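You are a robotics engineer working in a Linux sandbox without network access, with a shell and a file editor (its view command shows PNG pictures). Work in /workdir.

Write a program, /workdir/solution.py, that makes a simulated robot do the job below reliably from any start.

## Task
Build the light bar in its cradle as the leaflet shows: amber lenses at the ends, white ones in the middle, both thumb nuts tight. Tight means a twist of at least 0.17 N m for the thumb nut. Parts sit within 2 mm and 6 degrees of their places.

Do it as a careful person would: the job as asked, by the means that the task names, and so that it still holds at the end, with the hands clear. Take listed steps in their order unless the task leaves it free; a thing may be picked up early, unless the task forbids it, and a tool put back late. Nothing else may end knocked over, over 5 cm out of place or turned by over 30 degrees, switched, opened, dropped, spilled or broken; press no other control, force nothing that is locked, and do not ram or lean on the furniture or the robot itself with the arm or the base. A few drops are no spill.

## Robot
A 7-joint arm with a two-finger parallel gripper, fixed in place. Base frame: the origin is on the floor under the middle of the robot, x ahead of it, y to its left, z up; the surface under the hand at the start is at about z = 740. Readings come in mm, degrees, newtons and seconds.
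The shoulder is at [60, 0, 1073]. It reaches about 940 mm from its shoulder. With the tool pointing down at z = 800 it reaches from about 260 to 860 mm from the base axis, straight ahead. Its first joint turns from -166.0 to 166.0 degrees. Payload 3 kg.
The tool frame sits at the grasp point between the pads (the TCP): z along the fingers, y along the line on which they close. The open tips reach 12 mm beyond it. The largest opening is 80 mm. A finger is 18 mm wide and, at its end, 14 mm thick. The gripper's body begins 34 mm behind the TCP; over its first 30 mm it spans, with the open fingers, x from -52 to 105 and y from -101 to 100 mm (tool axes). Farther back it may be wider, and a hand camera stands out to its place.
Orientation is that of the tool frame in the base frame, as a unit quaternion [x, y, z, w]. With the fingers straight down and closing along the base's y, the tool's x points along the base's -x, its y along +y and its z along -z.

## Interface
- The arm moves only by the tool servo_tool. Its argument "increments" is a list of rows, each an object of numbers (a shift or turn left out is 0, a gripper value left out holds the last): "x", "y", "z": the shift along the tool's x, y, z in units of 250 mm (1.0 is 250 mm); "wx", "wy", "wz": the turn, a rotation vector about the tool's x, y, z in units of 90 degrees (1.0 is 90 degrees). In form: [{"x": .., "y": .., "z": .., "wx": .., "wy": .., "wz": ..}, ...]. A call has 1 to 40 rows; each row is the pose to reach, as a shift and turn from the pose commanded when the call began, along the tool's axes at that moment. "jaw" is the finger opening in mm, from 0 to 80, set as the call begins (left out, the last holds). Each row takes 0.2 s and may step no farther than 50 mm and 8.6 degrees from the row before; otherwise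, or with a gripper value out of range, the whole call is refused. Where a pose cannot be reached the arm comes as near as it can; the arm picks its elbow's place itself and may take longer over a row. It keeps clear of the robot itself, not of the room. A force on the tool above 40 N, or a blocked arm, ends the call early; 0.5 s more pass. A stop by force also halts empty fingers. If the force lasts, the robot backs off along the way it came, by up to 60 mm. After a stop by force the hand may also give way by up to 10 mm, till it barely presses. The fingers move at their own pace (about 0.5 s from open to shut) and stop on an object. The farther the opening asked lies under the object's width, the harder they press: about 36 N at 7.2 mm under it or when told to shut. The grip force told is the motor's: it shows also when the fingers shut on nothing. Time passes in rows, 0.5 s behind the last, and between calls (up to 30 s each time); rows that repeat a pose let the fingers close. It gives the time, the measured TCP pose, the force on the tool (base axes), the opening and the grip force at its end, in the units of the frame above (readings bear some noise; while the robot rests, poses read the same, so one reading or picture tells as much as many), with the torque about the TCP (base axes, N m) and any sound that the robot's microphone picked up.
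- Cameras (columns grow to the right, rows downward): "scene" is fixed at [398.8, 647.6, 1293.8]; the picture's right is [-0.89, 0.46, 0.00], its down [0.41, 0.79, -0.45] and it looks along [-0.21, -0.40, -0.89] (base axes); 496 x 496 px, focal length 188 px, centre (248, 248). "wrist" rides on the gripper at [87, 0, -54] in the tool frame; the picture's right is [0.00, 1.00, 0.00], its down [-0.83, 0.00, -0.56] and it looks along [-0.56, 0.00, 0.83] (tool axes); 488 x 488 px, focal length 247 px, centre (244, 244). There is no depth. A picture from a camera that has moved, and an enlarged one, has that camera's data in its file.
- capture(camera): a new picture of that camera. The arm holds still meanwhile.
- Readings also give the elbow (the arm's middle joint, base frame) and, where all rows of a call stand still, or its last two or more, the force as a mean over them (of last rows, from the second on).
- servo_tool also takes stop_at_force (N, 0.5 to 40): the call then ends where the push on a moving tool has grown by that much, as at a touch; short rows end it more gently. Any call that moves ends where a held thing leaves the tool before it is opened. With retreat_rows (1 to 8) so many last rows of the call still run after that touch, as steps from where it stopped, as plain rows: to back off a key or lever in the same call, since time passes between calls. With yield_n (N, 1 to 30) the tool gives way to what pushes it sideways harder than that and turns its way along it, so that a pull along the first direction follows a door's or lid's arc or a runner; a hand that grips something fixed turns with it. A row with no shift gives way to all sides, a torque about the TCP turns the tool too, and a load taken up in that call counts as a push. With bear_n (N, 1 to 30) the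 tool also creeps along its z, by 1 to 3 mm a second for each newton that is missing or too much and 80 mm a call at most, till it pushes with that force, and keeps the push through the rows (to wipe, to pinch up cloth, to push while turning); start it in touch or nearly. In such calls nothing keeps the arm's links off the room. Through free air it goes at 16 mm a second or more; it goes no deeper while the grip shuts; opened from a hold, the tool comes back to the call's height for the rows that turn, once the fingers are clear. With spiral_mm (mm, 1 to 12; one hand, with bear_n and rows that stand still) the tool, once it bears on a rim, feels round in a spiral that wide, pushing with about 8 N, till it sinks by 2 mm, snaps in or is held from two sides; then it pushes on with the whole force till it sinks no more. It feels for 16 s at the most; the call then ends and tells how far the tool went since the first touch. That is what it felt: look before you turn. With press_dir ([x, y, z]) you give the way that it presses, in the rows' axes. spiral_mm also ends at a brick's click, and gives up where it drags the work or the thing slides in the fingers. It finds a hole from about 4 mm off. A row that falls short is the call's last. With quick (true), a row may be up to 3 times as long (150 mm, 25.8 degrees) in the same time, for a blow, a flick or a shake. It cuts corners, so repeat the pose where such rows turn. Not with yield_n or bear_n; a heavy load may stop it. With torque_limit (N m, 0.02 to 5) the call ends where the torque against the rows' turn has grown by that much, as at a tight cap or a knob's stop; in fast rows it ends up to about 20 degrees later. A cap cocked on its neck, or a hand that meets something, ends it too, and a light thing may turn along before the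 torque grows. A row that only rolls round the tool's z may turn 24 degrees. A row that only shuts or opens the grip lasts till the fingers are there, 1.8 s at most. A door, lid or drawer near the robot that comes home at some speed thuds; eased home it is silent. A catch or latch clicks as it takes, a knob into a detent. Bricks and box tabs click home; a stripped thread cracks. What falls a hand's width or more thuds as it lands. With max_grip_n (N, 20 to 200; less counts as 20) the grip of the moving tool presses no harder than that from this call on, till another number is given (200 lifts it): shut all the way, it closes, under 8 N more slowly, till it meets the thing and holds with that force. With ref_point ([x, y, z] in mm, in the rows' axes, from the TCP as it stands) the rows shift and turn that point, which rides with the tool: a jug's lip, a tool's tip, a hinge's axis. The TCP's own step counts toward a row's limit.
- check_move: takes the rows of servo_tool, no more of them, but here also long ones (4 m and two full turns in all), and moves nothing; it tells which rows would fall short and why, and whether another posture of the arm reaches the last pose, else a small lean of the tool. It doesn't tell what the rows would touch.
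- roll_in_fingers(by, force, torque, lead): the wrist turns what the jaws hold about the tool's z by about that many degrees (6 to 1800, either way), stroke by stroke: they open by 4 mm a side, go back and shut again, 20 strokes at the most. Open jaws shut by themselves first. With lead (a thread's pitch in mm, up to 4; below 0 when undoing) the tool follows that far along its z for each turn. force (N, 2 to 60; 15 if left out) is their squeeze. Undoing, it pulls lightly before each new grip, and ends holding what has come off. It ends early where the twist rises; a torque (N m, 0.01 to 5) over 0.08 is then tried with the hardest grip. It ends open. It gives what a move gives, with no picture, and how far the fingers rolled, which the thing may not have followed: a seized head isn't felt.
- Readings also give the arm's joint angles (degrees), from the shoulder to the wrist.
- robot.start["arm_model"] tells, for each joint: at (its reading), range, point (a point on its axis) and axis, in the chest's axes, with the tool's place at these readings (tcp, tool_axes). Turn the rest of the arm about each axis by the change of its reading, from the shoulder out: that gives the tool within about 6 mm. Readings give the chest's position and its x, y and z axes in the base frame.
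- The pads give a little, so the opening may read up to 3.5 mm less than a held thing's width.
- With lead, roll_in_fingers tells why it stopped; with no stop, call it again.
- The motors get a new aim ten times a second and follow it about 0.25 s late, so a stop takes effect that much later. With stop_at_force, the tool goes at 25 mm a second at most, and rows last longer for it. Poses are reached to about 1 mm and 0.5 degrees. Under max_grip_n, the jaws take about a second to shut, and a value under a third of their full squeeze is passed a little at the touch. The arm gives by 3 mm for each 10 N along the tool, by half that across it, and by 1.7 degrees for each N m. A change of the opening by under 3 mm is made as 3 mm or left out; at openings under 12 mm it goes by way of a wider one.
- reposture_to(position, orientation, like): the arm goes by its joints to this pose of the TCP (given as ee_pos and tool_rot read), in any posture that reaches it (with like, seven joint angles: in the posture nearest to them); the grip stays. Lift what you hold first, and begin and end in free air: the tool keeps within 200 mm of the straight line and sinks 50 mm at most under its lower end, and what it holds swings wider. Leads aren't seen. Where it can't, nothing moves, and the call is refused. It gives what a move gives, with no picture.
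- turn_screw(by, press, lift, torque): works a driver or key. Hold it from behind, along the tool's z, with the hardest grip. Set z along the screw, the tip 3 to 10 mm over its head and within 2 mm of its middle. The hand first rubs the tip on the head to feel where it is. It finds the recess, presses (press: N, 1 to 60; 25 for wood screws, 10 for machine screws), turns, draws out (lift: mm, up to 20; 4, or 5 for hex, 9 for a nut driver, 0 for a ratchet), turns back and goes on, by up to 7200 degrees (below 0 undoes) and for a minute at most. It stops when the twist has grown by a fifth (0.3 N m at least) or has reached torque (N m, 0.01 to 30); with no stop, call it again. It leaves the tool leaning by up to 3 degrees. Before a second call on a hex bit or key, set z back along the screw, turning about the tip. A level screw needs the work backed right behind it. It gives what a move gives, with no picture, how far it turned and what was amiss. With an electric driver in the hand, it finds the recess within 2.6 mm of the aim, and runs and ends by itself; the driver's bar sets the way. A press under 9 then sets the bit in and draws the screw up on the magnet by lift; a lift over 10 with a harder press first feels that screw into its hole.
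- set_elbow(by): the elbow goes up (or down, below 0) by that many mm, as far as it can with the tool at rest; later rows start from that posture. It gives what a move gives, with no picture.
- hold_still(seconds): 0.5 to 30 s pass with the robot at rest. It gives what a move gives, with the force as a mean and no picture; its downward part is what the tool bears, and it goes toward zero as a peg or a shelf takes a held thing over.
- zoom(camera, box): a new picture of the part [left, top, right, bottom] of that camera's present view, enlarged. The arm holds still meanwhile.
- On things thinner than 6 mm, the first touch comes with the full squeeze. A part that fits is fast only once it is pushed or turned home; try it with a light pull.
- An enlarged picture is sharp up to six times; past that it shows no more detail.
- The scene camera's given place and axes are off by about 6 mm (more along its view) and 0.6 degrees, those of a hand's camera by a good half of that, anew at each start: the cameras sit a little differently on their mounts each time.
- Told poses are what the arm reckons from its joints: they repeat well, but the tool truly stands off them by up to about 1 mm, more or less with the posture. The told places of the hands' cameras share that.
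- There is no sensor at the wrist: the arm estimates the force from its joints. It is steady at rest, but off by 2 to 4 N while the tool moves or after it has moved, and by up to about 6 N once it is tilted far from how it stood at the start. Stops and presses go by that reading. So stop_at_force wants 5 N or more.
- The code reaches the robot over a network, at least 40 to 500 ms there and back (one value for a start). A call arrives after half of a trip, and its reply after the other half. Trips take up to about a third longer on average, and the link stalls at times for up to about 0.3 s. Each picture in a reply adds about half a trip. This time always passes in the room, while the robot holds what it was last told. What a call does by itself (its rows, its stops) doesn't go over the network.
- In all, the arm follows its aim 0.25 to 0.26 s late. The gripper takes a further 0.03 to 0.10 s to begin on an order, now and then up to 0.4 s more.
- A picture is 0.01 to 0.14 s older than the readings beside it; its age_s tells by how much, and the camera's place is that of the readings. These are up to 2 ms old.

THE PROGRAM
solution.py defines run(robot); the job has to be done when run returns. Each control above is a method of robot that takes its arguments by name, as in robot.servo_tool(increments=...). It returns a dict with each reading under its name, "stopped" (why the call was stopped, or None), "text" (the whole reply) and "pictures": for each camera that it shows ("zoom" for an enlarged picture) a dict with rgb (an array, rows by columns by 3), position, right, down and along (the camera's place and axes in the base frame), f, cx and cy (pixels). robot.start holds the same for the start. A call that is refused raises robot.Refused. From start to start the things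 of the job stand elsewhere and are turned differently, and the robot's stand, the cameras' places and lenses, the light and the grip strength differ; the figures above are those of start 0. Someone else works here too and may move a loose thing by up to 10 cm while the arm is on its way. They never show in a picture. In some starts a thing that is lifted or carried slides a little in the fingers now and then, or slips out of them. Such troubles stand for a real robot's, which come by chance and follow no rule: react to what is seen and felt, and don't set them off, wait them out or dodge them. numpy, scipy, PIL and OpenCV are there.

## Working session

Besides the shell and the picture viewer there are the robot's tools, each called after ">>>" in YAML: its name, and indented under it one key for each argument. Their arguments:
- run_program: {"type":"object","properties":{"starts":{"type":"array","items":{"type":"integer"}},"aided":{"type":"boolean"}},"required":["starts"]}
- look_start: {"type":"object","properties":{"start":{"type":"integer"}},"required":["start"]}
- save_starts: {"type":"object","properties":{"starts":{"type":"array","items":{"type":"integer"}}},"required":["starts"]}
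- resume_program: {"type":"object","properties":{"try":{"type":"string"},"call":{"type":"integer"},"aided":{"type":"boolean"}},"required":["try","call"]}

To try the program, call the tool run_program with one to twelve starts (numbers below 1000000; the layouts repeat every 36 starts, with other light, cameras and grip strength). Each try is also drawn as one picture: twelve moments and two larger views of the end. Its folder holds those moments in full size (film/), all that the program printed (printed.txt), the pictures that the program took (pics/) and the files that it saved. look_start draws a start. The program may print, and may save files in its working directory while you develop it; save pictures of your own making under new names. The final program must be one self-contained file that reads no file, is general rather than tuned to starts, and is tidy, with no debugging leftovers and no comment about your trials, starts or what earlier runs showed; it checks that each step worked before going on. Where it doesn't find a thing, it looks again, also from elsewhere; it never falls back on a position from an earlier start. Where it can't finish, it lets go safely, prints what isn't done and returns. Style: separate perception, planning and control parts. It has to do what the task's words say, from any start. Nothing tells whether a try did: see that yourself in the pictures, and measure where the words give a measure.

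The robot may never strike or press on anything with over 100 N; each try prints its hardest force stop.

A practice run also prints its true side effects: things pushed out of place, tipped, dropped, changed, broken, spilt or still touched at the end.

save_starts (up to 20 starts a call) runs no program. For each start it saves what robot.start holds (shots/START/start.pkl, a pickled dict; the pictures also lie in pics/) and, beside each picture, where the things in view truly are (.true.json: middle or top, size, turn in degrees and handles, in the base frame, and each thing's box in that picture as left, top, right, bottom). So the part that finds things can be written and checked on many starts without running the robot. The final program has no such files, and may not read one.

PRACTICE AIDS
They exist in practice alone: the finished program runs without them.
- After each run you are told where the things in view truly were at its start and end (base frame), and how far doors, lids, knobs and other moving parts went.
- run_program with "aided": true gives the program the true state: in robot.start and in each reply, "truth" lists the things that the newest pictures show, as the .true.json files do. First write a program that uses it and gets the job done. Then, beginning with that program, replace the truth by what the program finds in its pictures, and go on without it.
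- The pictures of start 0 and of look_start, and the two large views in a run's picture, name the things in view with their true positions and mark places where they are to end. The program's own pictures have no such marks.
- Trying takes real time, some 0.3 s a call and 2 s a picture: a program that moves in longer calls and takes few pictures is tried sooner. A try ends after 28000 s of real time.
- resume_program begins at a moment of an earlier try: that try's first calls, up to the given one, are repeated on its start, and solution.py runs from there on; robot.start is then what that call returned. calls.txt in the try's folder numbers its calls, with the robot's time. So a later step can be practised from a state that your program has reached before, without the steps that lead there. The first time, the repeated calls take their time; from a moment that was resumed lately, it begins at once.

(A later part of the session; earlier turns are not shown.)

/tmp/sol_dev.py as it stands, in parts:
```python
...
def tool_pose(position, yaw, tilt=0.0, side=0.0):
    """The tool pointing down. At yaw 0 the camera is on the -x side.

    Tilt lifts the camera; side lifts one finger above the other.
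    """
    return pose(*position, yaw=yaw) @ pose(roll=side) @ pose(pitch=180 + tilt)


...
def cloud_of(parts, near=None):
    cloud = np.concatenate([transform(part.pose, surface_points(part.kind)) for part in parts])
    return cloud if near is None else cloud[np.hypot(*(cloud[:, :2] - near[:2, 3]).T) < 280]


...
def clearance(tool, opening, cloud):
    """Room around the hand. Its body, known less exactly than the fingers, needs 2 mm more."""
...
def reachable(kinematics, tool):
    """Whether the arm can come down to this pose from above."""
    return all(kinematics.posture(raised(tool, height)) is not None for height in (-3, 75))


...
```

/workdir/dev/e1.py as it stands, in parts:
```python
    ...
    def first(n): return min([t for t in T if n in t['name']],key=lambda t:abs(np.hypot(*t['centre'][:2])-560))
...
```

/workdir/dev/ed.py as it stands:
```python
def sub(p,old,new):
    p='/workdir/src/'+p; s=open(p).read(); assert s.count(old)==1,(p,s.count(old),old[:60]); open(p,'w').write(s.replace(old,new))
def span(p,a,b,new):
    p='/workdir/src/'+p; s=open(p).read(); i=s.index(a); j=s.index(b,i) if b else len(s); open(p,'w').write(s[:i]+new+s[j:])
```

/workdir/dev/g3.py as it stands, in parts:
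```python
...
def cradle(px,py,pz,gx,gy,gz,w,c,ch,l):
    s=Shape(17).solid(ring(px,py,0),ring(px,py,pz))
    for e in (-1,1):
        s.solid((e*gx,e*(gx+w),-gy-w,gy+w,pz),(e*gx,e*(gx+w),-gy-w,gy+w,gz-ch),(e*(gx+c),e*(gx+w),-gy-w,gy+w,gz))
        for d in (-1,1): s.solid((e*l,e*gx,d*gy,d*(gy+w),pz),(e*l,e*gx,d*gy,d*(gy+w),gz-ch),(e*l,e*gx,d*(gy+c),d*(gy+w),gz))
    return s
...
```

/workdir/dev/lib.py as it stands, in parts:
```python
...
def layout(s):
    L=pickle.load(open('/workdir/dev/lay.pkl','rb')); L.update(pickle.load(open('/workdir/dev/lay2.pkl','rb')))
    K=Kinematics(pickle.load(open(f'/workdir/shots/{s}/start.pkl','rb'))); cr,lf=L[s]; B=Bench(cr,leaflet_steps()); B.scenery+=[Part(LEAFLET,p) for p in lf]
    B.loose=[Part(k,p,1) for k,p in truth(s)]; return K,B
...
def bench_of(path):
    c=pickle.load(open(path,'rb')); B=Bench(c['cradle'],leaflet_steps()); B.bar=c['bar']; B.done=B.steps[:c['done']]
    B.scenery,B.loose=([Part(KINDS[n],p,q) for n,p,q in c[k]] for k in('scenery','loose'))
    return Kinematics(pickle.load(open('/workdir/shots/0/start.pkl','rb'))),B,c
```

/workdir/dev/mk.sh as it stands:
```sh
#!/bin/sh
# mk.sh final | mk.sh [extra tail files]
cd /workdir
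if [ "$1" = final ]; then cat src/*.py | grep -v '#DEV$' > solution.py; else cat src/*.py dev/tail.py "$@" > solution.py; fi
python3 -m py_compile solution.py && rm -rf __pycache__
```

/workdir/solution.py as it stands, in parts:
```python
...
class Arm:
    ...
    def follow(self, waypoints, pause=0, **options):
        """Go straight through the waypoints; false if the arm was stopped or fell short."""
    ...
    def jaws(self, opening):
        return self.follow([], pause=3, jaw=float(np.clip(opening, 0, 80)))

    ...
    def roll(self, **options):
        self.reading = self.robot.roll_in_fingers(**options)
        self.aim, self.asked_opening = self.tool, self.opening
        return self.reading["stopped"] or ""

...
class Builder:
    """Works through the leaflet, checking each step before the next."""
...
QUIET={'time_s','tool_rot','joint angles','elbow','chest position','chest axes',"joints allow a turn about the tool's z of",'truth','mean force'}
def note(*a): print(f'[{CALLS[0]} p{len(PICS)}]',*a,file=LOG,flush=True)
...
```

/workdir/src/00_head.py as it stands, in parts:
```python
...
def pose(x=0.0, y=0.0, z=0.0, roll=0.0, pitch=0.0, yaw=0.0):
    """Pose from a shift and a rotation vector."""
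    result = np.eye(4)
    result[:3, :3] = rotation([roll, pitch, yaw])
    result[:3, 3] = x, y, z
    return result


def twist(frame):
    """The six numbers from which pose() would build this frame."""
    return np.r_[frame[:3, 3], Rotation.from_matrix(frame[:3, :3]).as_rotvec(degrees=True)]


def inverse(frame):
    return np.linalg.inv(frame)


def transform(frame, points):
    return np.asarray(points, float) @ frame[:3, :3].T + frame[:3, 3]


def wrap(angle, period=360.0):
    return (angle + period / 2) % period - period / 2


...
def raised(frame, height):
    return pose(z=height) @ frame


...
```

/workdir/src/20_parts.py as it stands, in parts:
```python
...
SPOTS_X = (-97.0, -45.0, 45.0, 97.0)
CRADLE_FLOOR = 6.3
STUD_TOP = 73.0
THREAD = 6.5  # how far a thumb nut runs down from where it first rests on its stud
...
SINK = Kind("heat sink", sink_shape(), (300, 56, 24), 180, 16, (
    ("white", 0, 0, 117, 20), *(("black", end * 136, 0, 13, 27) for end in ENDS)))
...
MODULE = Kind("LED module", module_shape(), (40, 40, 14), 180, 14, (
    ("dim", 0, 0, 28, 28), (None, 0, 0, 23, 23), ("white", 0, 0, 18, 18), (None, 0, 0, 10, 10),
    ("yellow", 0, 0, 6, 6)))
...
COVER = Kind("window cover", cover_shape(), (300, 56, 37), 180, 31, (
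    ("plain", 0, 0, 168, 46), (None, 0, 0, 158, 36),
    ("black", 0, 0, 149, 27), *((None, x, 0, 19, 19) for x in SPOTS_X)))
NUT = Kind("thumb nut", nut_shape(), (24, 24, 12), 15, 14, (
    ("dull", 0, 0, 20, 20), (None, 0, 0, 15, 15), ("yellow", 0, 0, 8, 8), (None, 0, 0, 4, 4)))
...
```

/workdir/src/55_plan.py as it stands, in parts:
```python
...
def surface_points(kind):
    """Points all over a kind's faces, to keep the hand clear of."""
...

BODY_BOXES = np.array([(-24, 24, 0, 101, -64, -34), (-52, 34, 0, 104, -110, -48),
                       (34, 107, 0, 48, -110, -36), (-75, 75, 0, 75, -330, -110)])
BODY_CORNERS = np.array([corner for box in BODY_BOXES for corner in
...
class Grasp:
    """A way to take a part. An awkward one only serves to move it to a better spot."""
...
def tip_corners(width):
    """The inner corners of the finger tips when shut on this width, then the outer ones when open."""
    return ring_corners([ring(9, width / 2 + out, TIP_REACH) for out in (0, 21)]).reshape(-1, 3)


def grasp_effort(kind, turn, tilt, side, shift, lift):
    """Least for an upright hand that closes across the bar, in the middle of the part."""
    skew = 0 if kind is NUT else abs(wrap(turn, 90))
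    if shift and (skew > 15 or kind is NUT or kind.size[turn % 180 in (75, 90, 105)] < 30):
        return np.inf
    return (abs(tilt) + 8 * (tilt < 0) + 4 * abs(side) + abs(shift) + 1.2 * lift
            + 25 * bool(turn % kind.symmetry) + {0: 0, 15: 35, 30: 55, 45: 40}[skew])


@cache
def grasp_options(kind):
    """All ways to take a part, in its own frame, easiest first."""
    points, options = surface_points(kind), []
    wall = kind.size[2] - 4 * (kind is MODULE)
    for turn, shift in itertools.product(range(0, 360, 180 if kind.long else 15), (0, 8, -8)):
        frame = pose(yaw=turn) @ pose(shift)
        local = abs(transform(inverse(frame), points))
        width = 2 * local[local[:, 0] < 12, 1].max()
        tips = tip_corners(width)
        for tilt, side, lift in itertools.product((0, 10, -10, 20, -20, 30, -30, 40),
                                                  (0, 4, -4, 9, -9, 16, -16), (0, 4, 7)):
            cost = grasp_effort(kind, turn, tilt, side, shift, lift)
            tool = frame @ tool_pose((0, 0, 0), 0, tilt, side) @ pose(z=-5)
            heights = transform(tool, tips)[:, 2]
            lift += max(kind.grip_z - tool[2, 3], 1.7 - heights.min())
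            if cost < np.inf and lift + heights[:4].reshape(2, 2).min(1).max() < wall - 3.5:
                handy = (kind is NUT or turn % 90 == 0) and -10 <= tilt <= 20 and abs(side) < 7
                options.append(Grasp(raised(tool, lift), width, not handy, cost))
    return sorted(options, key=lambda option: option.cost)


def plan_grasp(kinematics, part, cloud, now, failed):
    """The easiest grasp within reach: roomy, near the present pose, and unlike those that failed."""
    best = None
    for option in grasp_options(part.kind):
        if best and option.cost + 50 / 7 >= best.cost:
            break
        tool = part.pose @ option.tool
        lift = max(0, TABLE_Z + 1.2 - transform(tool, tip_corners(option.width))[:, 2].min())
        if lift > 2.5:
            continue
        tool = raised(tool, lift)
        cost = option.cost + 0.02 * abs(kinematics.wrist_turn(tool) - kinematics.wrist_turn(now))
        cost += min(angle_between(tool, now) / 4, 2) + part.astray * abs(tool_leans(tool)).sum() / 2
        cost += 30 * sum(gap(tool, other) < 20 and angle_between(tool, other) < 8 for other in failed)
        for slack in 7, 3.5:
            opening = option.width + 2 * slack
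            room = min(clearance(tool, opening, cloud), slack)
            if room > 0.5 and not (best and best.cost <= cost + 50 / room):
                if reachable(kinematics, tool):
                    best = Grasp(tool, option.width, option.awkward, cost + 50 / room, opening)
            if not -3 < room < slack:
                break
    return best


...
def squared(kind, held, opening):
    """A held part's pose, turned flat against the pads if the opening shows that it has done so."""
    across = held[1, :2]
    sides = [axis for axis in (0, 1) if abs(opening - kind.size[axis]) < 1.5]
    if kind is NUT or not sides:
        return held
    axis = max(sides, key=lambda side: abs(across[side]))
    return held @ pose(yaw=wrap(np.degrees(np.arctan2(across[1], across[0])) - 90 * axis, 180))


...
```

```bash
cd /workdir; cat dev/lib.py dev/t10.py dev/ed.py; ls runs | tail -30; nproc
```

```text
import glob,json,pickle,sys,time,types,os
_src=''.join(open(f).read() for f in sorted(glob.glob('/workdir/src/*.py')))
open('/tmp/sol_dev.py','w').write(_src+'\ndef note(*a): pass\n'); sys.path.insert(0,'/tmp')
from sol_dev import *
import sol_dev
def raw(path):
    d=json.load(open(path.replace('.png','.json'))); d['rgb']=cv2.imread(path)[:,:,::-1].copy(); return d
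def load(path,mount=TOLD_MOUNT,opening=80):
    return Picture(raw(path),None if 'scene' in path else mount,opening)
NAMES={'finned heat sink':SINK,'driver block':DRIVER,'square led module':MODULE,'square reflector':REFLECTOR,'amber lens':AMBER_LENS,'white lens':WHITE_LENS,'end block':BLOCK,'window cover':COVER,'thumb nut':NUT}
def truth(start):
    out=[]
    for f in sorted(glob.glob(f'/workdir/shots/{start%36}/pics/*.true.json')):
        for t in json.load(open(f))['things']:
            if t['name'] not in NAMES: continue
            p=pose(t['centre'][0],t['centre'][1],740,yaw=t.get('yaw',0))
            if all(gap(p,q)>3 for _,q in out): out.append((NAMES[t['name']],p))
    return out
def canvas(pic,s=2,g=0.8):
    return cv2.resize((255*(pic.rgb[:,:,::-1]/255)**g).astype('u1'),None,fx=s,fy=s,interpolation=cv2.INTER_CUBIC)
def draw(im,pic,shape,P,col=(0,255,0),faces=()):
    s=im.shape[0]/pic.rgb.shape[0]
    e=transform(P,shape.edges_from(transform(inverse(P),pic.eye)))
    ok=pic.shows(e.reshape(-1,3),[transform(P,shape.faces),*faces]).reshape(-1,2).all(1)
    for a,b in ((pic.project(e[ok])+0.5)*s-0.5)*16:
        cv2.line(im,tuple(a.astype(int)),tuple(b.astype(int)),col,1,cv2.LINE_AA,4)
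def mont(name,ims,cols,size=None):
    if size: ims=[cv2.resize(i,(size,size),interpolation=cv2.INTER_AREA) for i in ims]
    ims=list(ims)
    while len(ims)%cols: ims.append(ims[0]*0)
    cv2.imwrite('/workdir/view/'+name+'.png',np.vstack([np.hstack(ims[i:i+cols]) for i in range(0,len(ims),cols)]))
np.set_printoptions(precision=2,suppress=True,linewidth=170)
def survey(d):
    c=pickle.load(open(sorted(glob.glob(d+'/ck*.pkl'))[0],'rb')); fs=sorted(glob.glob(d+'/pics/*.png'))[2:]
    P=[Picture(raw(f),c['mount'],80,c['tint']) for f in fs[:17]]
    return c,P[0:12:3],[p for i,p in enumerate(P[:12]) if i%3],P[12:]
def layout(s):
    L=pickle.load(open('/workdir/dev/lay.pkl','rb')); L.update(pickle.load(open('/workdir/dev/lay2.pkl','rb')))
    K=Kinematics(pickle.load(open(f'/workdir/shots/{s}/start.pkl','rb'))); cr,lf=L[s]; B=Bench(cr,leaflet_steps()); B.scenery+=[Part(LEAFLET,p) for p in lf]
    B.loose=[Part(k,p,1) for k,p in truth(s)]; return K,B
def runpic(r,n,opening=80):
    d='/workdir/runs/'+r.replace('_','_start'); c=pickle.load(open(sorted(glob.glob(d+'/ck*.pkl'))[0],'rb'))
    L=sorted(glob.glob(d+'/pics/*.png'),key=lambda f:(int(f.split('/')[-1].split('_')[0]),f))
    return c,Picture(raw(L[n+1]),c['mount'],opening,c['tint'])
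KINDS={k.name:k for k in LOOSE_KINDS+(LEAFLET,SURROUNDINGS)}
def bench_of(path):
    c=pickle.load(open(path,'rb')); B=Bench(c['cradle'],leaflet_steps()); B.bar=c['bar']; B.done=B.steps[:c['done']]
    B.scenery,B.loose=([Part(KINDS[n],p,q) for n,p,q in c[k]] for k in('scenery','loose'))
    return Kinematics(pickle.load(open('/workdir/shots/0/start.pkl','rb'))),B,c
from lib import *
t=time.time(); print([len(grasp_options(k)) for k in LOOSE_KINDS],[grasp_options(k)[0].width for k in LOOSE_KINDS],time.time()-t)
for s in map(int,sys.argv[1:]) if sys.argv[1:] else range(36):
    K,B=layout(s); line=f'{s}'; t=time.time(); now=tool_pose(transform(B.cradle.pose,(0,0,140)),heading(B.cradle.pose))
    for step in leaflet_steps():
        c=[p for p in B.loose if p.kind is step.kind]
        if c:
            gs=[(plan_grasp(K,p,cloud_of(B.everything(p),p.pose),now,[]),p) for p in c]; g,p=min(gs,key=lambda x:x[0].cost if x[0] else 1e9); B.loose.remove(p)
            if g is None: line+=f' | NOGRASP {step} r{K.polar(p.pose)[0]:.0f}'
            else:
                cloud=cloud_of(B.everything()); held=inverse(g.tool)@p.pose; h=plan_placing(K,step,B.seated(step).pose,held,g.width,cloud) if g.square else None
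                if g.cost>32 or h is None or abs(tool_leans(g.tool)[1])>1 or p.kind.long and g.cost>20: line+=f' | {step.kind.name[:8]} r{K.polar(p.pose)[0]:.0f} {tool_leans(g.tool).round().astype(int)} y{wrap(heading(g.tool)-heading(p.pose),180):.0f} z{g.tool[2,3]-740:.0f} room{clearance(g.tool,g.opening,cloud):.1f} c{g.cost:.0f}'
                if h is None:
                    spot=plan_parking(K,B,p.kind,held,g.tool); line+=' NOPARK' if spot is None else f' park{plan_grasp(K,Part(p.kind,spot),cloud,now,[]).cost:.0f}'
                    if spot is None: continue
                    h=held; goal=raised(spot,30)@inverse(h)
                else: goal=raised(B.seated(step).pose,max(step.entry+28,52))@inverse(h)
                path=plan_carry(K,g.tool,goal,p.kind,h,cloud); now=goal
                bad=sum(K.posture(x) is None for x in path)
                if bad or max(x[2,3] for x in path)>900: line+=f' | PATH {step} bad{bad} z{max(x[2,3] for x in path):.0f}'
        B.done.append(step)
    print(line,f'{time.time()-t:.0f}s',flush=True)
def sub(p,old,new):
    p='/workdir/src/'+p; s=open(p).read(); assert s.count(old)==1,(p,s.count(old),old[:60]); open(p,'w').write(s.replace(old,new))
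def span(p,a,b,new):
    p='/workdir/src/'+p; s=open(p).read(); i=s.index(a); j=s.index(b,i) if b else len(s); open(p,'w').write(s[:i]+new+s[j:])
011_start16
011_start21
011_start8
012_start2
013_start2
014_start2
015_start1
015_start11
015_start16
015_start17
015_start18
015_start25
015_start27
015_start30
015_start31
015_start35
015_start4
015_start9
016_start0
016_start1
016_start11
016_start16
016_start17
016_start21
016_start25
016_start27
016_start30
016_start35
016_start4
016_start9
2
```

View /workdir/start0/pics/000_scene.png

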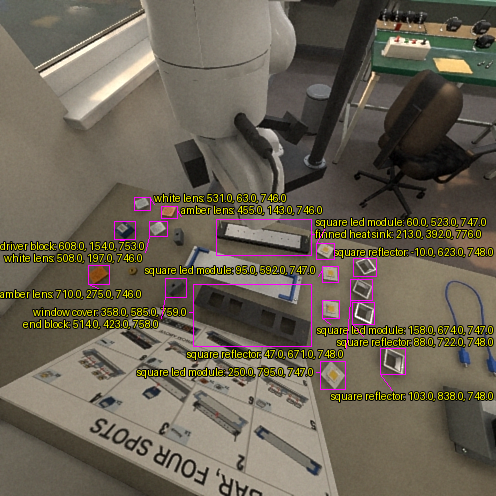

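```bash
cd /workdir/dev && cat > t19.py <<'E'
from lib import *
ck=sorted(glob.glob('/workdir/runs/016_start0/ck*.pkl'))[-1]
K,B,c=bench_of(ck)
print(len(B.done),[(p.kind.name,twist(inverse(B.cradle.pose)@p.pose)) for p in B.scenery+B.loose])
p=[p for p in B.loose if p.kind is COVER][0]
for side in (0,2,-2,4,-4):
  for lift in (0,4,7,10,13):
    row=[]
    for turn in (0,180):
        tool=raised(p.pose@tool_pose((0,0,0),turn,0,side*(1 if turn==0 else -1))@pose(z=-5),26+lift)
        row.append([round(clearance(tool,63,cloud_of([q])),1) for q in B.scenery]+[round(clearance(tool,63,cloud_of(B.built)),1),reachable(K,tool)])
    print(side,lift,row)
E
python3 t19.py; grep -n leaflet ../runs/016_start0/log.txt; python3 -c "
from lib import *
K,B=layout(0); print([(p.kind.name,twist(inverse(B.cradle.pose)@p.pose)) for p in B.scenery+B.loose if p.kind.long])"
```

```text
16 [('surroundings', array([ 0.,  0.,  0., -0., -0.,  0.])), ('leaflet', array([-12.28, 164.78,   0.  ,   0.  ,  -0.  ,   0.03])), ('window cover', array([-60.44, 104.55,   0.12,  -0.16,  -0.12, 178.41])), ('thumb nut', array([284.47, 235.77,   0.75,  -0.02,   0.01,  44.98])), ('thumb nut', array([317.43,  92.67,   0.51,   0.04,  -0.02,  59.15]))]
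0 0 [[48.0, -1.5, -2.4, True], [48.0, -1.5, -2.4, True]]
0 4 [[48.0, -1.5, 1.6, True], [48.0, -1.5, 1.6, True]]
0 7 [[48.0, -1.5, 4.6, True], [48.0, -1.5, 4.6, True]]
0 10 [[48.0, -1.4, 7.6, True], [48.0, -1.4, 7.6, True]]
0 13 [[48.0, 1.3, 10.6, True], [48.0, 1.3, 10.6, True]]
2 0 [[48.0, -4.8, 0.6, True], [48.0, -4.8, 0.6, True]]
2 4 [[48.0, -3.1, 4.6, True], [48.0, -3.1, 4.6, True]]
2 7 [[48.0, -3.0, 7.6, True], [48.0, -3.0, 7.6, True]]
2 10 [[48.0, -2.9, 10.6, True], [48.0, -2.9, 10.6, True]]
2 13 [[48.0, -2.2, 13.6, True], [48.0, -2.2, 13.6, True]]
-2 0 [[48.0, -0.1, -5.7, True], [48.0, -0.1, -5.7, True]]
-2 4 [[48.0, -0.2, -1.9, True], [48.0, -0.2, -1.9, True]]
-2 7 [[48.0, -0.1, 1.1, True], [48.0, -0.1, 1.1, True]]
-2 10 [[48.0, 2.1, 4.1, True], [48.0, 2.1, 4.1, True]]
-2 13 [[48.0, 5.0, 7.1, True], [48.0, 5.0, 7.1, True]]
4 0 [[48.0, -8.0, 3.6, True], [48.0, -8.0, 3.6, True]]
4 4 [[48.0, -4.8, 7.6, True], [48.0, -4.8, 7.6, True]]
4 7 [[48.0, -4.6, 10.6, True], [48.0, -4.6, 10.6, True]]
4 10 [[48.0, -4.4, 13.6, True], [48.0, -4.4, 13.6, True]]
4 13 [[48.0, -4.2, 16.6, True], [48.0, -4.2, 16.6, True]]
-4 0 [[48.0, 1.4, -9.0, True], [48.0, 1.4, -9.0, True]]
-4 4 [[48.0, 1.5, -5.1, True], [48.0, 1.5, -5.1, True]]
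-4 7 [[48.0, 3.3, -2.4, True], [48.0, 3.3, -2.4, True]]
-4 10 [[48.0, 5.9, 0.6, True], [48.0, 5.9, 0.6, True]]
-4 13 [[48.0, 7.2, 3.6, True], [48.0, 7.2, 3.6, True]]
9:[26 p17] leaflet [-12.28 164.78   0.     0.    -0.     0.03] 41.56709
10:[26 p17] bench [('surroundings', 326.0, 468.0, 0.0), ('leaflet', 434.0, 593.0, 41.57), ('window cover', 358.0, 585.0, 0.41), ('heat sink', 212.0, 392.0, 0.77), ('driver block', 607.0, 155.0, 0.76), ('amber lens', 709.0, 275.0, 0.62), ('end block', 453.0, 269.0, 0.62), ('thumb nut', 616.0, 310.0, 0.64), ('amber lens', 454.0, 143.0, 0.52), ('white lens', 530.0, 63.0, 0.67), ('end block', 514.0, 423.0, 0.57), ('thumb nut', 694.0, 434.0, 0.59), ('white lens', 507.0, 197.0, 0.73), ('LED module', 59.0, 523.0, 0.76), ('LED module', 158.0, 674.0, 0.85), ('LED module', 249.0, 795.0, 0.84), ('reflector', 46.0, 671.0, 0.79), ('reflector', 88.0, 722.0, 0.73), ('reflector', 103.0, 838.0, 0.63), ('LED module', 95.0, 592.0, 0.88), ('reflector', -11.0, 623.0, 0.66)]
110:[145 p59] bench [('surroundings', 326.0, 468.0, 0.0), ('leaflet', 434.0, 593.0, 41.57), ('window cover', 358.0, 585.0, 0.41), ('amber lens', 709.0, 275.0, 0.62), ('end block', 453.0, 269.0, 0.62), ('thumb nut', 616.0, 310.0, 0.64), ('amber lens', 454.0, 143.0, 0.52), ('white lens', 530.0, 63.0, 0.67), ('end block', 514.0, 423.0, 0.57), ('thumb nut', 694.0, 434.0, 0.59), ('white lens', 507.0, 197.0, 0.73), ('reflector', 103.0, 838.0, 0.68)]
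113:[157 p64] bench [('surroundings', 326.0, 468.0, 0.0), ('leaflet', 434.0, 593.0, 41.57), ('window cover', 358.0, 585.0, 0.41), ('amber lens', 709.0, 275.0, 0.62), ('end block', 453.0, 269.0, 0.62), ('thumb nut', 616.0, 310.0, 0.64), ('amber lens', 454.0, 143.0, 0.52), ('white lens', 530.0, 63.0, 0.67), ('end block', 514.0, 423.0, 0.57), ('thumb nut', 694.0, 434.0, 0.59), ('white lens', 507.0, 197.0, 0.73), ('reflector', 103.0, 838.0, 0.68)]
129:[180 p72] bench [('surroundings', 326.0, 468.0, 0.0), ('leaflet', 434.0, 593.0, 41.57), ('window cover', 358.0, 585.0, 0.41), ('end block', 453.0, 269.0, 0.62), ('amber lens', 454.0, 143.0, 0.52), ('white lens', 530.0, 63.0, 0.67), ('end block', 514.0, 423.0, 0.57), ('thumb nut', 694.0, 434.0, 0.59), ('white lens', 507.0, 197.0, 0.73), ('thumb nut', 617.0, 309.0, 0.66), ('amber lens', 759.0, 357.0, 0.64)]
214:[267 p104] bench [('surroundings', 326.0, 468.0, 0.0), ('leaflet', 434.0, 593.0, 41.57), ('window cover', 358.0, 585.0, 0.41), ('thumb nut', 694.0, 434.0, 0.59), ('thumb nut', 617.0, 309.0, 0.66)]
215:[271 p107] bench [('surroundings', 326.0, 468.0, 0.0), ('leaflet', 434.0, 593.0, 41.57), ('window cover', 358.0, 585.0, 0.41), ('thumb nut', 694.0, 434.0, 0.59), ('thumb nut', 617.0, 309.0, 0.66)]
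216:[275 p110] bench [('surroundings', 326.0, 468.0, 0.0), ('leaflet', 434.0, 593.0, 41.57), ('window cover', 358.0, 585.0, 0.41), ('thumb nut', 694.0, 434.0, 0.59), ('thumb nut', 617.0, 309.0, 0.66)]
217:[279 p113] bench [('surroundings', 326.0, 468.0, 0.0), ('leaflet', 434.0, 593.0, 41.57), ('window cover', 358.0, 585.0, 0.41), ('thumb nut', 694.0, 434.0, 0.59), ('thumb nut', 617.0, 309.0, 0.66)]
218:[283 p116] bench [('surroundings', 326.0, 468.0, 0.0), ('leaflet', 434.0, 593.0, 41.57), ('window cover', 358.0, 585.0, 0.41), ('thumb nut', 694.0, 434.0, 0.59), ('thumb nut', 617.0, 309.0, 0.66)]
219:[287 p119] bench [('surroundings', 326.0, 468.0, 0.0), ('leaflet', 434.0, 593.0, 41.57), ('window cover', 358.0, 585.0, 0.41), ('thumb nut', 694.0, 434.0, 0.59), ('thumb nut', 617.0, 309.0, 0.66)]
221:[292 p122] bench [('surroundings', 326.0, 468.0, 0.0), ('leaflet', 434.0, 593.0, 41.57), ('thumb nut', 694.0, 434.0, 0.59), ('thumb nut', 617.0, 309.0, 0.66), ('window cover', 358.0, 584.0, 0.43)]
222:[296 p125] bench [('surroundings', 326.0, 468.0, 0.0), ('leaflet', 434.0, 593.0, 41.57), ('thumb nut', 694.0, 434.0, 0.59), ('thumb nut', 617.0, 309.0, 0.66), ('window cover', 358.0, 584.0, 0.43)]
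223:[300 p128] bench [('surroundings', 326.0, 468.0, 0.0), ('leaflet', 434.0, 593.0, 41.57), ('thumb nut', 694.0, 434.0, 0.59), ('thumb nut', 617.0, 309.0, 0.66), ('window cover', 358.0, 584.0, 0.43)]
224:[304 p131] bench [('surroundings', 326.0, 468.0, 0.0), ('leaflet', 434.0, 593.0, 41.57), ('thumb nut', 694.0, 434.0, 0.59), ('thumb nut', 617.0, 309.0, 0.66), ('window cover', 358.0, 584.0, 0.43)]
225:[308 p134] bench [('surroundings', 326.0, 468.0, 0.0), ('leaflet', 434.0, 593.0, 41.57), ('thumb nut', 694.0, 434.0, 0.59), ('thumb nut', 617.0, 309.0, 0.66), ('window cover', 358.0, 584.0, 0.43)]
226:[312 p137] bench [('surroundings', 326.0, 468.0, 0.0), ('leaflet', 434.0, 593.0, 41.57), ('thumb nut', 694.0, 434.0, 0.59), ('thumb nut', 617.0, 309.0, 0.66), ('window cover', 358.0, 584.0, 0.43)]
227:[316 p140] bench [('surroundings', 326.0, 468.0, 0.0), ('leaflet', 434.0, 593.0, 41.57), ('thumb nut', 694.0, 434.0, 0.59), ('thumb nut', 617.0, 309.0, 0.66), ('window cover', 358.0, 584.0, 0.43)]
229:[321 p143] bench [('surroundings', 326.0, 468.0, 0.0), ('leaflet', 434.0, 593.0, 41.57), ('thumb nut', 694.0, 434.0, 0.59), ('thumb nut', 617.0, 309.0, 0.66), ('window cover', 358.0, 584.0, 0.44)]
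230:[325 p146] bench [('surroundings', 326.0, 468.0, 0.0), ('leaflet', 434.0, 593.0, 41.57), ('thumb nut', 694.0, 434.0, 0.59), ('thumb nut', 617.0, 309.0, 0.66), ('window cover', 358.0, 584.0, 0.44)]
231:[329 p149] bench [('surroundings', 326.0, 468.0, 0.0), ('leaflet', 434.0, 593.0, 41.57), ('thumb nut', 694.0, 434.0, 0.59), ('thumb nut', 617.0, 309.0, 0.66), ('window cover', 358.0, 584.0, 0.44)]
232:[333 p152] bench [('surroundings', 326.0, 468.0, 0.0), ('leaflet', 434.0, 593.0, 41.57), ('thumb nut', 694.0, 434.0, 0.59), ('thumb nut', 617.0, 309.0, 0.66), ('window cover', 358.0, 584.0, 0.44)]
233:[337 p155] bench [('surroundings', 326.0, 468.0, 0.0), ('leaflet', 434.0, 593.0, 41.57), ('thumb nut', 694.0, 434.0, 0.59), ('thumb nut', 617.0, 309.0, 0.66), ('window cover', 358.0, 584.0, 0.44)]
234:[341 p158] bench [('surroundings', 326.0, 468.0, 0.0), ('leaflet', 434.0, 593.0, 41.57), ('thumb nut', 694.0, 434.0, 0.59), ('thumb nut', 617.0, 309.0, 0.66), ('window cover', 358.0, 584.0, 0.44)]
235:[345 p161] bench [('surroundings', 326.0, 468.0, 0.0), ('leaflet', 434.0, 593.0, 41.57), ('thumb nut', 694.0, 434.0, 0.59), ('thumb nut', 617.0, 309.0, 0.66), ('window cover', 358.0, 584.0, 0.44)]
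237:[350 p164] bench [('surroundings', 326.0, 468.0, 0.0), ('leaflet', 434.0, 593.0, 41.57), ('thumb nut', 694.0, 434.0, 0.59), ('thumb nut', 617.0, 309.0, 0.66), ('window cover', 358.0, 584.0, 0.44)]
238:[354 p167] bench [('surroundings', 326.0, 468.0, 0.0), ('leaflet', 434.0, 593.0, 41.57), ('thumb nut', 694.0, 434.0, 0.59), ('thumb nut', 617.0, 309.0, 0.66), ('window cover', 358.0, 584.0, 0.44)]
239:[358 p170] bench [('surroundings', 326.0, 468.0, 0.0), ('leaflet', 434.0, 593.0, 41.57), ('thumb nut', 694.0, 434.0, 0.59), ('thumb nut', 617.0, 309.0, 0.66), ('window cover', 358.0, 584.0, 0.44)]
240:[362 p173] bench [('surroundings', 326.0, 468.0, 0.0), ('leaflet', 434.0, 593.0, 41.57), ('thumb nut', 694.0, 434.0, 0.59), ('thumb nut', 617.0, 309.0, 0.66), ('window cover', 358.0, 584.0, 0.44)]
241:[366 p176] bench [('surroundings', 326.0, 468.0, 0.0), ('leaflet', 434.0, 593.0, 41.57), ('thumb nut', 694.0, 434.0, 0.59), ('thumb nut', 617.0, 309.0, 0.66), ('window cover', 358.0, 584.0, 0.44)]
242:[370 p179] bench [('surroundings', 326.0, 468.0, 0.0), ('leaflet', 434.0, 593.0, 41.57), ('thumb nut', 694.0, 434.0, 0.59), ('thumb nut', 617.0, 309.0, 0.66), ('window cover', 358.0, 584.0, 0.44)]
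243:[374 p182] bench [('surroundings', 326.0, 468.0, 0.0), ('leaflet', 434.0, 593.0, 41.57), ('thumb nut', 694.0, 434.0, 0.59), ('thumb nut', 617.0, 309.0, 0.66), ('window cover', 358.0, 584.0, 0.44)]
245:[379 p185] bench [('surroundings', 326.0, 468.0, 0.0), ('leaflet', 434.0, 593.0, 41.57), ('thumb nut', 694.0, 434.0, 0.59), ('thumb nut', 617.0, 309.0, 0.66), ('window cover', 358.0, 584.0, 0.44)]
246:[383 p188] bench [('surroundings', 326.0, 468.0, 0.0), ('leaflet', 434.0, 593.0, 41.57), ('thumb nut', 694.0, 434.0, 0.59), ('thumb nut', 617.0, 309.0, 0.66), ('window cover', 358.0, 584.0, 0.44)]
247:[387 p191] bench [('surroundings', 326.0, 468.0, 0.0), ('leaflet', 434.0, 593.0, 41.57), ('thumb nut', 694.0, 434.0, 0.59), ('thumb nut', 617.0, 309.0, 0.66), ('window cover', 358.0, 584.0, 0.44)]
248:[391 p194] bench [('surroundings', 326.0, 468.0, 0.0), ('leaflet', 434.0, 593.0, 41.57), ('thumb nut', 694.0, 434.0, 0.59), ('thumb nut', 617.0, 309.0, 0.66), ('window cover', 358.0, 584.0, 0.44)]
249:[395 p197] bench [('surroundings', 326.0, 468.0, 0.0), ('leaflet', 434.0, 593.0, 41.57), ('thumb nut', 694.0, 434.0, 0.59), ('thumb nut', 617.0, 309.0, 0.66), ('window cover', 358.0, 584.0, 0.44)]
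250:[399 p200] bench [('surroundings', 326.0, 468.0, 0.0), ('leaflet', 434.0, 593.0, 41.57), ('thumb nut', 694.0, 434.0, 0.59), ('thumb nut', 617.0, 309.0, 0.66), ('window cover', 358.0, 584.0, 0.44)]
251:[403 p203] bench [('surroundings', 326.0, 468.0, 0.0), ('leaflet', 434.0, 593.0, 41.57), ('thumb nut', 694.0, 434.0, 0.59), ('thumb nut', 617.0, 309.0, 0.66), ('window cover', 358.0, 584.0, 0.44)]
253:[408 p206] bench [('surroundings', 326.0, 468.0, 0.0), ('leaflet', 434.0, 593.0, 41.57), ('thumb nut', 694.0, 434.0, 0.59), ('thumb nut', 617.0, 309.0, 0.66), ('window cover', 358.0, 584.0, 0.44)]
254:[412 p209] bench [('surroundings', 326.0, 468.0, 0.0), ('leaflet', 434.0, 593.0, 41.57), ('thumb nut', 694.0, 434.0, 0.59), ('thumb nut', 617.0, 309.0, 0.66), ('window cover', 358.0, 584.0, 0.44)]
255:[416 p212] bench [('surroundings', 326.0, 468.0, 0.0), ('leaflet', 434.0, 593.0, 41.57), ('thumb nut', 694.0, 434.0, 0.59), ('thumb nut', 617.0, 309.0, 0.66), ('window cover', 358.0, 584.0, 0.44)]
256:[420 p215] bench [('surroundings', 326.0, 468.0, 0.0), ('leaflet', 434.0, 593.0, 41.57), ('thumb nut', 694.0, 434.0, 0.59), ('thumb nut', 617.0, 309.0, 0.66), ('window cover', 358.0, 584.0, 0.44)]
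257:[424 p218] bench [('surroundings', 326.0, 468.0, 0.0), ('leaflet', 434.0, 593.0, 41.57), ('thumb nut', 694.0, 434.0, 0.59), ('thumb nut', 617.0, 309.0, 0.66), ('window cover', 358.0, 584.0, 0.44)]
258:[428 p221] bench [('surroundings', 326.0, 468.0, 0.0), ('leaflet', 434.0, 593.0, 41.57), ('thumb nut', 694.0, 434.0, 0.59), ('thumb nut', 617.0, 309.0, 0.66), ('window cover', 358.0, 584.0, 0.44)]
259:[432 p224] bench [('surroundings', 326.0, 468.0, 0.0), ('leaflet', 434.0, 593.0, 41.57), ('thumb nut', 694.0, 434.0, 0.59), ('thumb nut', 617.0, 309.0, 0.66), ('window cover', 358.0, 584.0, 0.44)]
261:[437 p227] bench [('surroundings', 326.0, 468.0, 0.0), ('leaflet', 434.0, 593.0, 41.57), ('thumb nut', 694.0, 434.0, 0.59), ('thumb nut', 617.0, 309.0, 0.66), ('window cover', 358.0, 584.0, 0.44)]
262:[441 p230] bench [('surroundings', 326.0, 468.0, 0.0), ('leaflet', 434.0, 593.0, 41.57), ('thumb nut', 694.0, 434.0, 0.59), ('thumb nut', 617.0, 309.0, 0.66), ('window cover', 358.0, 584.0, 0.44)]
263:[445 p233] bench [('surroundings', 326.0, 468.0, 0.0), ('leaflet', 434.0, 593.0, 41.57), ('thumb nut', 694.0, 434.0, 0.59), ('thumb nut', 617.0, 309.0, 0.66), ('window cover', 358.0, 584.0, 0.44)]
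264:[449 p236] bench [('surroundings', 326.0, 468.0, 0.0), ('leaflet', 434.0, 593.0, 41.57), ('thumb nut', 694.0, 434.0, 0.59), ('thumb nut', 617.0, 309.0, 0.66), ('window cover', 358.0, 584.0, 0.44)]
265:[453 p239] bench [('surroundings', 326.0, 468.0, 0.0), ('leaflet', 434.0, 593.0, 41.57), ('thumb nut', 694.0, 434.0, 0.59), ('thumb nut', 617.0, 309.0, 0.66), ('window cover', 358.0, 584.0, 0.44)]
266:[457 p242] bench [('surroundings', 326.0, 468.0, 0.0), ('leaflet', 434.0, 593.0, 41.57), ('thumb nut', 694.0, 434.0, 0.59), ('thumb nut', 617.0, 309.0, 0.66), ('window cover', 358.0, 584.0, 0.44)]
267:[461 p245] bench [('surroundings', 326.0, 468.0, 0.0), ('leaflet', 434.0, 593.0, 41.57), ('thumb nut', 694.0, 434.0, 0.59), ('thumb nut', 617.0, 309.0, 0.66), ('window cover', 358.0, 584.0, 0.44)]
269:[466 p248] bench [('surroundings', 326.0, 468.0, 0.0), ('leaflet', 434.0, 593.0, 41.57), ('thumb nut', 694.0, 434.0, 0.59), ('thumb nut', 617.0, 309.0, 0.66), ('window cover', 358.0, 584.0, 0.44)]
270:[470 p251] bench [('surroundings', 326.0, 468.0, 0.0), ('leaflet', 434.0, 593.0, 41.57), ('thumb nut', 694.0, 434.0, 0.59), ('thumb nut', 617.0, 309.0, 0.66), ('window cover', 358.0, 584.0, 0.44)]
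271:[474 p254] bench [('surroundings', 326.0, 468.0, 0.0), ('leaflet', 434.0, 593.0, 41.57), ('thumb nut', 694.0, 434.0, 0.59), ('thumb nut', 617.0, 309.0, 0.66), ('window cover', 358.0, 584.0, 0.44)]
272:[478 p257] bench [('surroundings', 326.0, 468.0, 0.0), ('leaflet', 434.0, 593.0, 41.57), ('thumb nut', 694.0, 434.0, 0.59), ('thumb nut', 617.0, 309.0, 0.66), ('window cover', 358.0, 584.0, 0.44)]
273:[482 p260] bench [('surroundings', 326.0, 468.0, 0.0), ('leaflet', 434.0, 593.0, 41.57), ('thumb nut', 694.0, 434.0, 0.59), ('thumb nut', 617.0, 309.0, 0.66), ('window cover', 358.0, 584.0, 0.44)]
274:[486 p263] bench [('surroundings', 326.0, 468.0, 0.0), ('leaflet', 434.0, 593.0, 41.57), ('thumb nut', 694.0, 434.0, 0.59), ('thumb nut', 617.0, 309.0, 0.66), ('window cover', 358.0, 584.0, 0.44)]
275:[490 p266] bench [('surroundings', 326.0, 468.0, 0.0), ('leaflet', 434.0, 593.0, 41.57), ('thumb nut', 694.0, 434.0, 0.59), ('thumb nut', 617.0, 309.0, 0.66), ('window cover', 358.0, 584.0, 0.44)]
277:[495 p269] bench [('surroundings', 326.0, 468.0, 0.0), ('leaflet', 434.0, 593.0, 41.57), ('thumb nut', 694.0, 434.0, 0.59), ('thumb nut', 617.0, 309.0, 0.66), ('window cover', 358.0, 584.0, 0.44)]
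278:[499 p272] bench [('surroundings', 326.0, 468.0, 0.0), ('leaflet', 434.0, 593.0, 41.57), ('thumb nut', 694.0, 434.0, 0.59), ('thumb nut', 617.0, 309.0, 0.66), ('window cover', 358.0, 584.0, 0.44)]
279:[503 p275] bench [('surroundings', 326.0, 468.0, 0.0), ('leaflet', 434.0, 593.0, 41.57), ('thumb nut', 694.0, 434.0, 0.59), ('thumb nut', 617.0, 309.0, 0.66), ('window cover', 358.0, 584.0, 0.44)]
280:[507 p278] bench [('surroundings', 326.0, 468.0, 0.0), ('leaflet', 434.0, 593.0, 41.57), ('thumb nut', 694.0, 434.0, 0.59), ('thumb nut', 617.0, 309.0, 0.66), ('window cover', 358.0, 584.0, 0.44)]
281:[511 p281] bench [('surroundings', 326.0, 468.0, 0.0), ('leaflet', 434.0, 593.0, 41.57), ('thumb nut', 694.0, 434.0, 0.59), ('thumb nut', 617.0, 309.0, 0.66), ('window cover', 358.0, 584.0, 0.44)]
282:[515 p284] bench [('surroundings', 326.0, 468.0, 0.0), ('leaflet', 434.0, 593.0, 41.57), ('thumb nut', 694.0, 434.0, 0.59), ('thumb nut', 617.0, 309.0, 0.66), ('window cover', 358.0, 584.0, 0.44)]
283:[519 p287] bench [('surroundings', 326.0, 468.0, 0.0), ('leaflet', 434.0, 593.0, 41.57), ('thumb nut', 694.0, 434.0, 0.59), ('thumb nut', 617.0, 309.0, 0.66), ('window cover', 358.0, 584.0, 0.44)]
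285:[524 p290] bench [('surroundings', 326.0, 468.0, 0.0), ('leaflet', 434.0, 593.0, 41.57), ('thumb nut', 694.0, 434.0, 0.59), ('thumb nut', 617.0, 309.0, 0.66), ('window cover', 358.0, 584.0, 0.44)]
286:[528 p293] bench [('surroundings', 326.0, 468.0, 0.0), ('leaflet', 434.0, 593.0, 41.57), ('thumb nut', 694.0, 434.0, 0.59), ('thumb nut', 617.0, 309.0, 0.66), ('window cover', 358.0, 584.0, 0.44)]
287:[532 p296] bench [('surroundings', 326.0, 468.0, 0.0), ('leaflet', 434.0, 593.0, 41.57), ('thumb nut', 694.0, 434.0, 0.59), ('thumb nut', 617.0, 309.0, 0.66), ('window cover', 358.0, 584.0, 0.44)]
288:[536 p299] bench [('surroundings', 326.0, 468.0, 0.0), ('leaflet', 434.0, 593.0, 41.57), ('thumb nut', 694.0, 434.0, 0.59), ('thumb nut', 617.0, 309.0, 0.66), ('window cover', 358.0, 584.0, 0.44)]
289:[540 p302] bench [('surroundings', 326.0, 468.0, 0.0), ('leaflet', 434.0, 593.0, 41.57), ('thumb nut', 694.0, 434.0, 0.59), ('thumb nut', 617.0, 309.0, 0.66), ('window cover', 358.0, 584.0, 0.44)]
290:[544 p305] bench [('surroundings', 326.0, 468.0, 0.0), ('leaflet', 434.0, 593.0, 41.57), ('thumb nut', 694.0, 434.0, 0.59), ('thumb nut', 617.0, 309.0, 0.66), ('window cover', 358.0, 584.0, 0.44)]
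291:[548 p308] bench [('surroundings', 326.0, 468.0, 0.0), ('leaflet', 434.0, 593.0, 41.57), ('thumb nut', 694.0, 434.0, 0.59), ('thumb nut', 617.0, 309.0, 0.66), ('window cover', 358.0, 584.0, 0.44)]
293:[553 p311] bench [('surroundings', 326.0, 468.0, 0.0), ('leaflet', 434.0, 593.0, 41.57), ('thumb nut', 694.0, 434.0, 0.59), ('thumb nut', 617.0, 309.0, 0.66), ('window cover', 358.0, 584.0, 0.44)]
[('surroundings', array([ 0.,  0.,  0.,  0.,  0., -0.])), ('leaflet', array([ -2.88, 168.2 ,   1.34,  -0.14,   0.13,  -0.08])), ('heat sink', array([ -25.09, -135.71,    0.  ,    0.  ,    0.  ,    5.86])), ('window cover', array([-58.47, 103.37,   0.  ,   0.  ,   0.  , 177.86]))]
```

```bash
cd /workdir/dev && cat > /tmp/e.py <<'E'
import sys; sys.path.insert(0,'/workdir/dev')
from ed import *
sub('55_plan.py','''BODY_BOXES = np.array([(-24, 24, 0, 101, -64, -34), (-52, 34, 0, 104, -110, -48),
                       (34, 107, 0, 48, -110, -36), (-75, 75, 0, 75, -330, -110)])''','''BODY_BOXES = np.array([(-24, 24, 0, 101, -64, -34), (-52, 34, 0, 101, -110, -48),
                       (-52, 34, 0, 104, -110, -64), (34, 107, 0, 48, -110, -36),
                       (-75, 75, 0, 75, -330, -110)])''')
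span('55_plan.py','def grasp_effort','def plan_grasp','''def grasp_effort(kind, turn, tilt, side, shift, lift):
    """Least for an upright hand that closes across the bar, in the middle of the part."""
    skew = 0 if kind is NUT else abs(wrap(turn, 90))
    lengthwise = kind.long and turn % 180 > 0
    narrow = kind.size[turn % 180 in (75, 90, 105)] < 30
    if shift and (skew > 15 or narrow or lengthwise) or lengthwise and (side or abs(tilt) > 20):
        return np.inf
    return (abs(tilt) + 8 * (tilt < 0) + 4 * abs(side) + abs(shift) + 1.2 * lift + 35 * lengthwise
            + 25 * bool(turn % kind.symmetry) + {0: 0, 15: 35, 30: 55, 45: 40}[skew])


@cache
def grasp_options(kind):
    """All ways to take a part, in its own frame, easiest first.

    The cover can also be taken through its middle windows, by the bridge between them.
    """
    points, options = surface_points(kind), []
    wall = kind.size[2] - 4 * (kind is MODULE)
    turns = range(0, 360, {SINK: 180, COVER: 90}.get(kind, 15))
    sides = (0, 4, -4, 9, -9, 16, -16) + (2, -2) * kind.long
    for turn, shift in itertools.product(turns, (0, 8, -8)):
        frame = pose(yaw=turn) @ pose(shift)
        local = abs(transform(inverse(frame), points))
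        width = BRIDGE if kind is COVER and turn % 180 else 2 * local[local[:, 0] < 12, 1].max()
        tips = tip_corners(width)
        for tilt, side, lift in itertools.product((0, 10, -10, 20, -20, 30, -30, 40), sides,
                                                  (0, 4, 7, 10)):
            cost = grasp_effort(kind, turn, tilt, side, shift, lift)
            tool = frame @ tool_pose((0, 0, 0), 0, tilt, side) @ pose(z=-5)
            heights = transform(tool, tips)[:, 2]
            lift += max(kind.grip_z - tool[2, 3], 1.7 - heights.min())
            if cost < np.inf and lift + heights[:4].reshape(2, 2).min(1).max() < wall - 3.5:
                square = kind is NUT or turn % (180 if kind.long else 90) == 0
                handy = square and -10 <= tilt <= 20 and abs(side) < 7
                options.append(Grasp(raised(tool, lift), width, not handy, cost))
    return sorted(options, key=lambda option: option.cost)


''')
sub('55_plan.py','''    sides = [axis for axis in (0, 1) if abs(opening - kind.size[axis]) < 1.5]
''','''    sides = [axis for axis in (0, 1)
             if abs(opening - kind.size[axis]) < 1.5 and abs(across[axis]) > 0.3]
''')
sub('20_parts.py','CRADLE_FLOOR = 6.3\n','BRIDGE = 54.0  # width of the cover between its middle windows\nCRADLE_FLOOR = 6.3\n')
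E
python3 /tmp/e.py && sed -i 's/if g.square else None/if not g.awkward else None/; s/h=held; goal=raised(spot,30)@inverse(h)/h=held; goal=raised(setting_down(p.kind,h,spot),30)/' t10.py && (python3 t10.py $(seq 0 17) > /tmp/a.txt & python3 t10.py $(seq 18 35) > /tmp/b.txt; wait; cat /tmp/a.txt /tmp/b.txt | cut -c1-420)
```

```text
[1152, 8032, 1088, 3840, 1776, 1776, 7936, 1660, 960] [np.float64(56.0), np.float64(44.0), np.float64(40.0), np.float64(42.0), np.float64(42.0), np.float64(42.0), np.float64(48.0), np.float64(56.0), np.float64(23.182999999999996)] 3.7178454399108887
0 | LED modu r818 [-20   0] y0 z20 room5.9 c44 park11 | reflecto r839 [-20   0] y0 z16 room11.6 c40 park9 | end bloc r621 [10  0] y90 z33 room6.2 c55 park11 | window c r657 [0 0] y-0 z38 room3.1 c27 3s
1 | reflecto r855 [-20   0] y0 z16 room7.8 c39 park8 | window c r675 [ 0 -4] y0 z31 room4.6 c29 | PATH window cover bad0 z917 2s
2 | heat sin r278 [20  0] y0 z16 room26.1 c29 1s
3 | reflecto r802 [ 0 -4] y-90 z17 room7.9 c28 1s
4 | LED modu r834 [20  0] y60 z16 room8.1 c114 park9 3s
5 1s
6 | window c r543 [0 0] y0 z38 room4.7 c21 1s
7 1s
8 | heat sin r282 [10  0] y0 z16 room43.3 c23 | window c r560 [0 0] y0 z38 room4.7 c21 | PATH window cover bad0 z904 2s
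9 | heat sin r278 [20  0] y0 z16 room34.2 c29 | LED modu r399 [0 0] y-90 z14 room6.3 c36 park11 | reflecto r713 [10  0] y-90 z15 room4.6 c36 | window c r523 [0 0] y0 z38 room4.7 c20 3s
10 1s
11 | driver b r248 [20  0] y0 z18 room39.7 c41 4s
12 1s
13 | window c r657 [0 0] y0 z38 room4.7 c21 1s
14 1s
15 | LED modu r844 [20  0] y0 z20 room5.6 c41 | PATH reflector at +45 mm bad1 z846 | window c r550 [0 0] y0 z38 room4.7 c21 2s
16 | end bloc r840 [40  0] y-60 z26 room3.2 c138 park10 3s
17 | LED modu r817 [-10   0] y-45 z15 room6.3 c94 park10 | reflecto r842 [20  0] y-90 z16 room21.1 c34 2s
[1152, 8032, 1088, 3840, 1776, 1776, 7936, 1660, 960] [np.float64(56.0), np.float64(44.0), np.float64(40.0), np.float64(42.0), np.float64(42.0), np.float64(42.0), np.float64(48.0), np.float64(56.0), np.float64(23.182999999999996)] 3.7000551223754883
18 | PATH amber lens at -97 mm bad0 z928 | PATH white lens at +45 mm bad0 z908 | end bloc r500 [0 0] y-90 z26 room44.0 c38 park11 2s
19 | LED modu r843 [20  0] y0 z16 room38.1 c35 1s
20 | PATH driver block bad1 z840 1s
21 | LED modu r209 [30  0] y0 z17 room5.9 c42 park12 4s
22 | LED modu r687 [0 0] y-90 z18 room6.3 c41 park10 | PATH reflector at +45 mm bad1 z846 | end bloc r645 [-20   0] y0 z26 room13.7 c41 park10 2s
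23 2s
24 | window c r647 [0 0] y0 z38 room4.7 c21 1s
25 | LED modu r640 [0 0] y90 z14 room11.0 c34 park11 | LED modu r722 [-20   0] y-90 z16 room5.7 c67 park10 | PATH LED module at +97 mm bad1 z897 | end bloc r692 [-30   0] y-90 z30 room5.7 c91 park11 | window c r540 [0 0] y0 z41 room7.6 c22 | PATH window cover bad0 z907 4s
26 | LED modu r803 [ 0 -4] y0 z17 room2.2 c44 | end bloc r607 [20  4] y0 z26 room5.5 c52 | window c r598 [0 0] y0 z38 room5.3 c20 2s
27 | LED modu r583 [20  0] y-45 z16 room3.0 c107 park11 | window c r514 [0 0] y0 z41 room7.4 c21 | PATH window cover bad0 z917 5s
28 | window c r515 [0 0] y0 z38 room4.7 c21 1s
29 | LED modu r663 [20  0] y0 z16 room4.7 c34 1s
30 | reflecto r862 [30  0] y-0 z17 room13.6 c52 park8 2s
31 | LED modu r834 [10  0] y0 z15 room25.7 c33 | reflecto r823 [0 9] y0 z20 room23.1 c45 park10 2s
32 | LED modu r577 [0 0] y90 z14 room22.4 c34 park11 | PATH window cover bad0 z926 2s
33 | heat sin r298 [ 0 -2] y0 z16 room29.0 c16 1s
34 1s
35 | driver b r583 [ 0 -4] y0 z18 room4.9 c31 | PATH driver block bad0 z909 | LED modu r849 [30  0] y-45 z17 room10.9 c109 park11 | window c r565 [0 0] y0 z38 room4.1 c23 3s
```

```bash
cd /workdir && cat > dev/probe.py <<'E'

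import os
START=int(os.getcwd().split('start')[-1])
_withdraw=Builder.withdraw
def withdraw(b):
    if not b.todo and START in (3,5,6,7):
        a=b.arm; tx=lambda:[l for l in a.reading['text'].split('\n') if l.split(':')[0] not in QUIET]
        note('PROBE')
        if START in (3,5):
            a.jaws(0); a.follow([],pause=3); note('t0',a.reading['torque'])
            for i in range(14):
                a.follow([a.aim@pose(yaw=-1.0)]); note('undo',i+1,a.reading['torque'],a.reading['stopped'])
        else:
            for t in (0.4,0.5,0.65,0.8,1.0,1.4):
                a.roll(by=180,force=25,torque=t,lead=1.0); note('over',t,tx())
    _withdraw(b)
Builder.withdraw=withdraw
E
dev/mk.sh dev/probe.py && (python3 -m pyflakes solution.py 2>&1 | head); python3 - <<'E'
import ast,builtins
src=open('/workdir/solution.py').read(); t=ast.parse(src)
defs=set(dir(builtins))
for n in ast.walk(t):
    if isinstance(n,(ast.FunctionDef,ast.ClassDef)): defs.add(n.name)
    if isinstance(n,ast.Name) and isinstance(n.ctx,ast.Store): defs.add(n.id)
    if isinstance(n,ast.arg): defs.add(n.arg)
    if isinstance(n,ast.alias): defs.add((n.asname or n.name))
    if isinstance(n,ast.ExceptHandler) and n.name: defs.add(n.name)
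print({n.id for n in ast.walk(t) if isinstance(n,ast.Name) and n.id not in defs})
E
```

```text
python3.13: No module named pyflakes
set()
```

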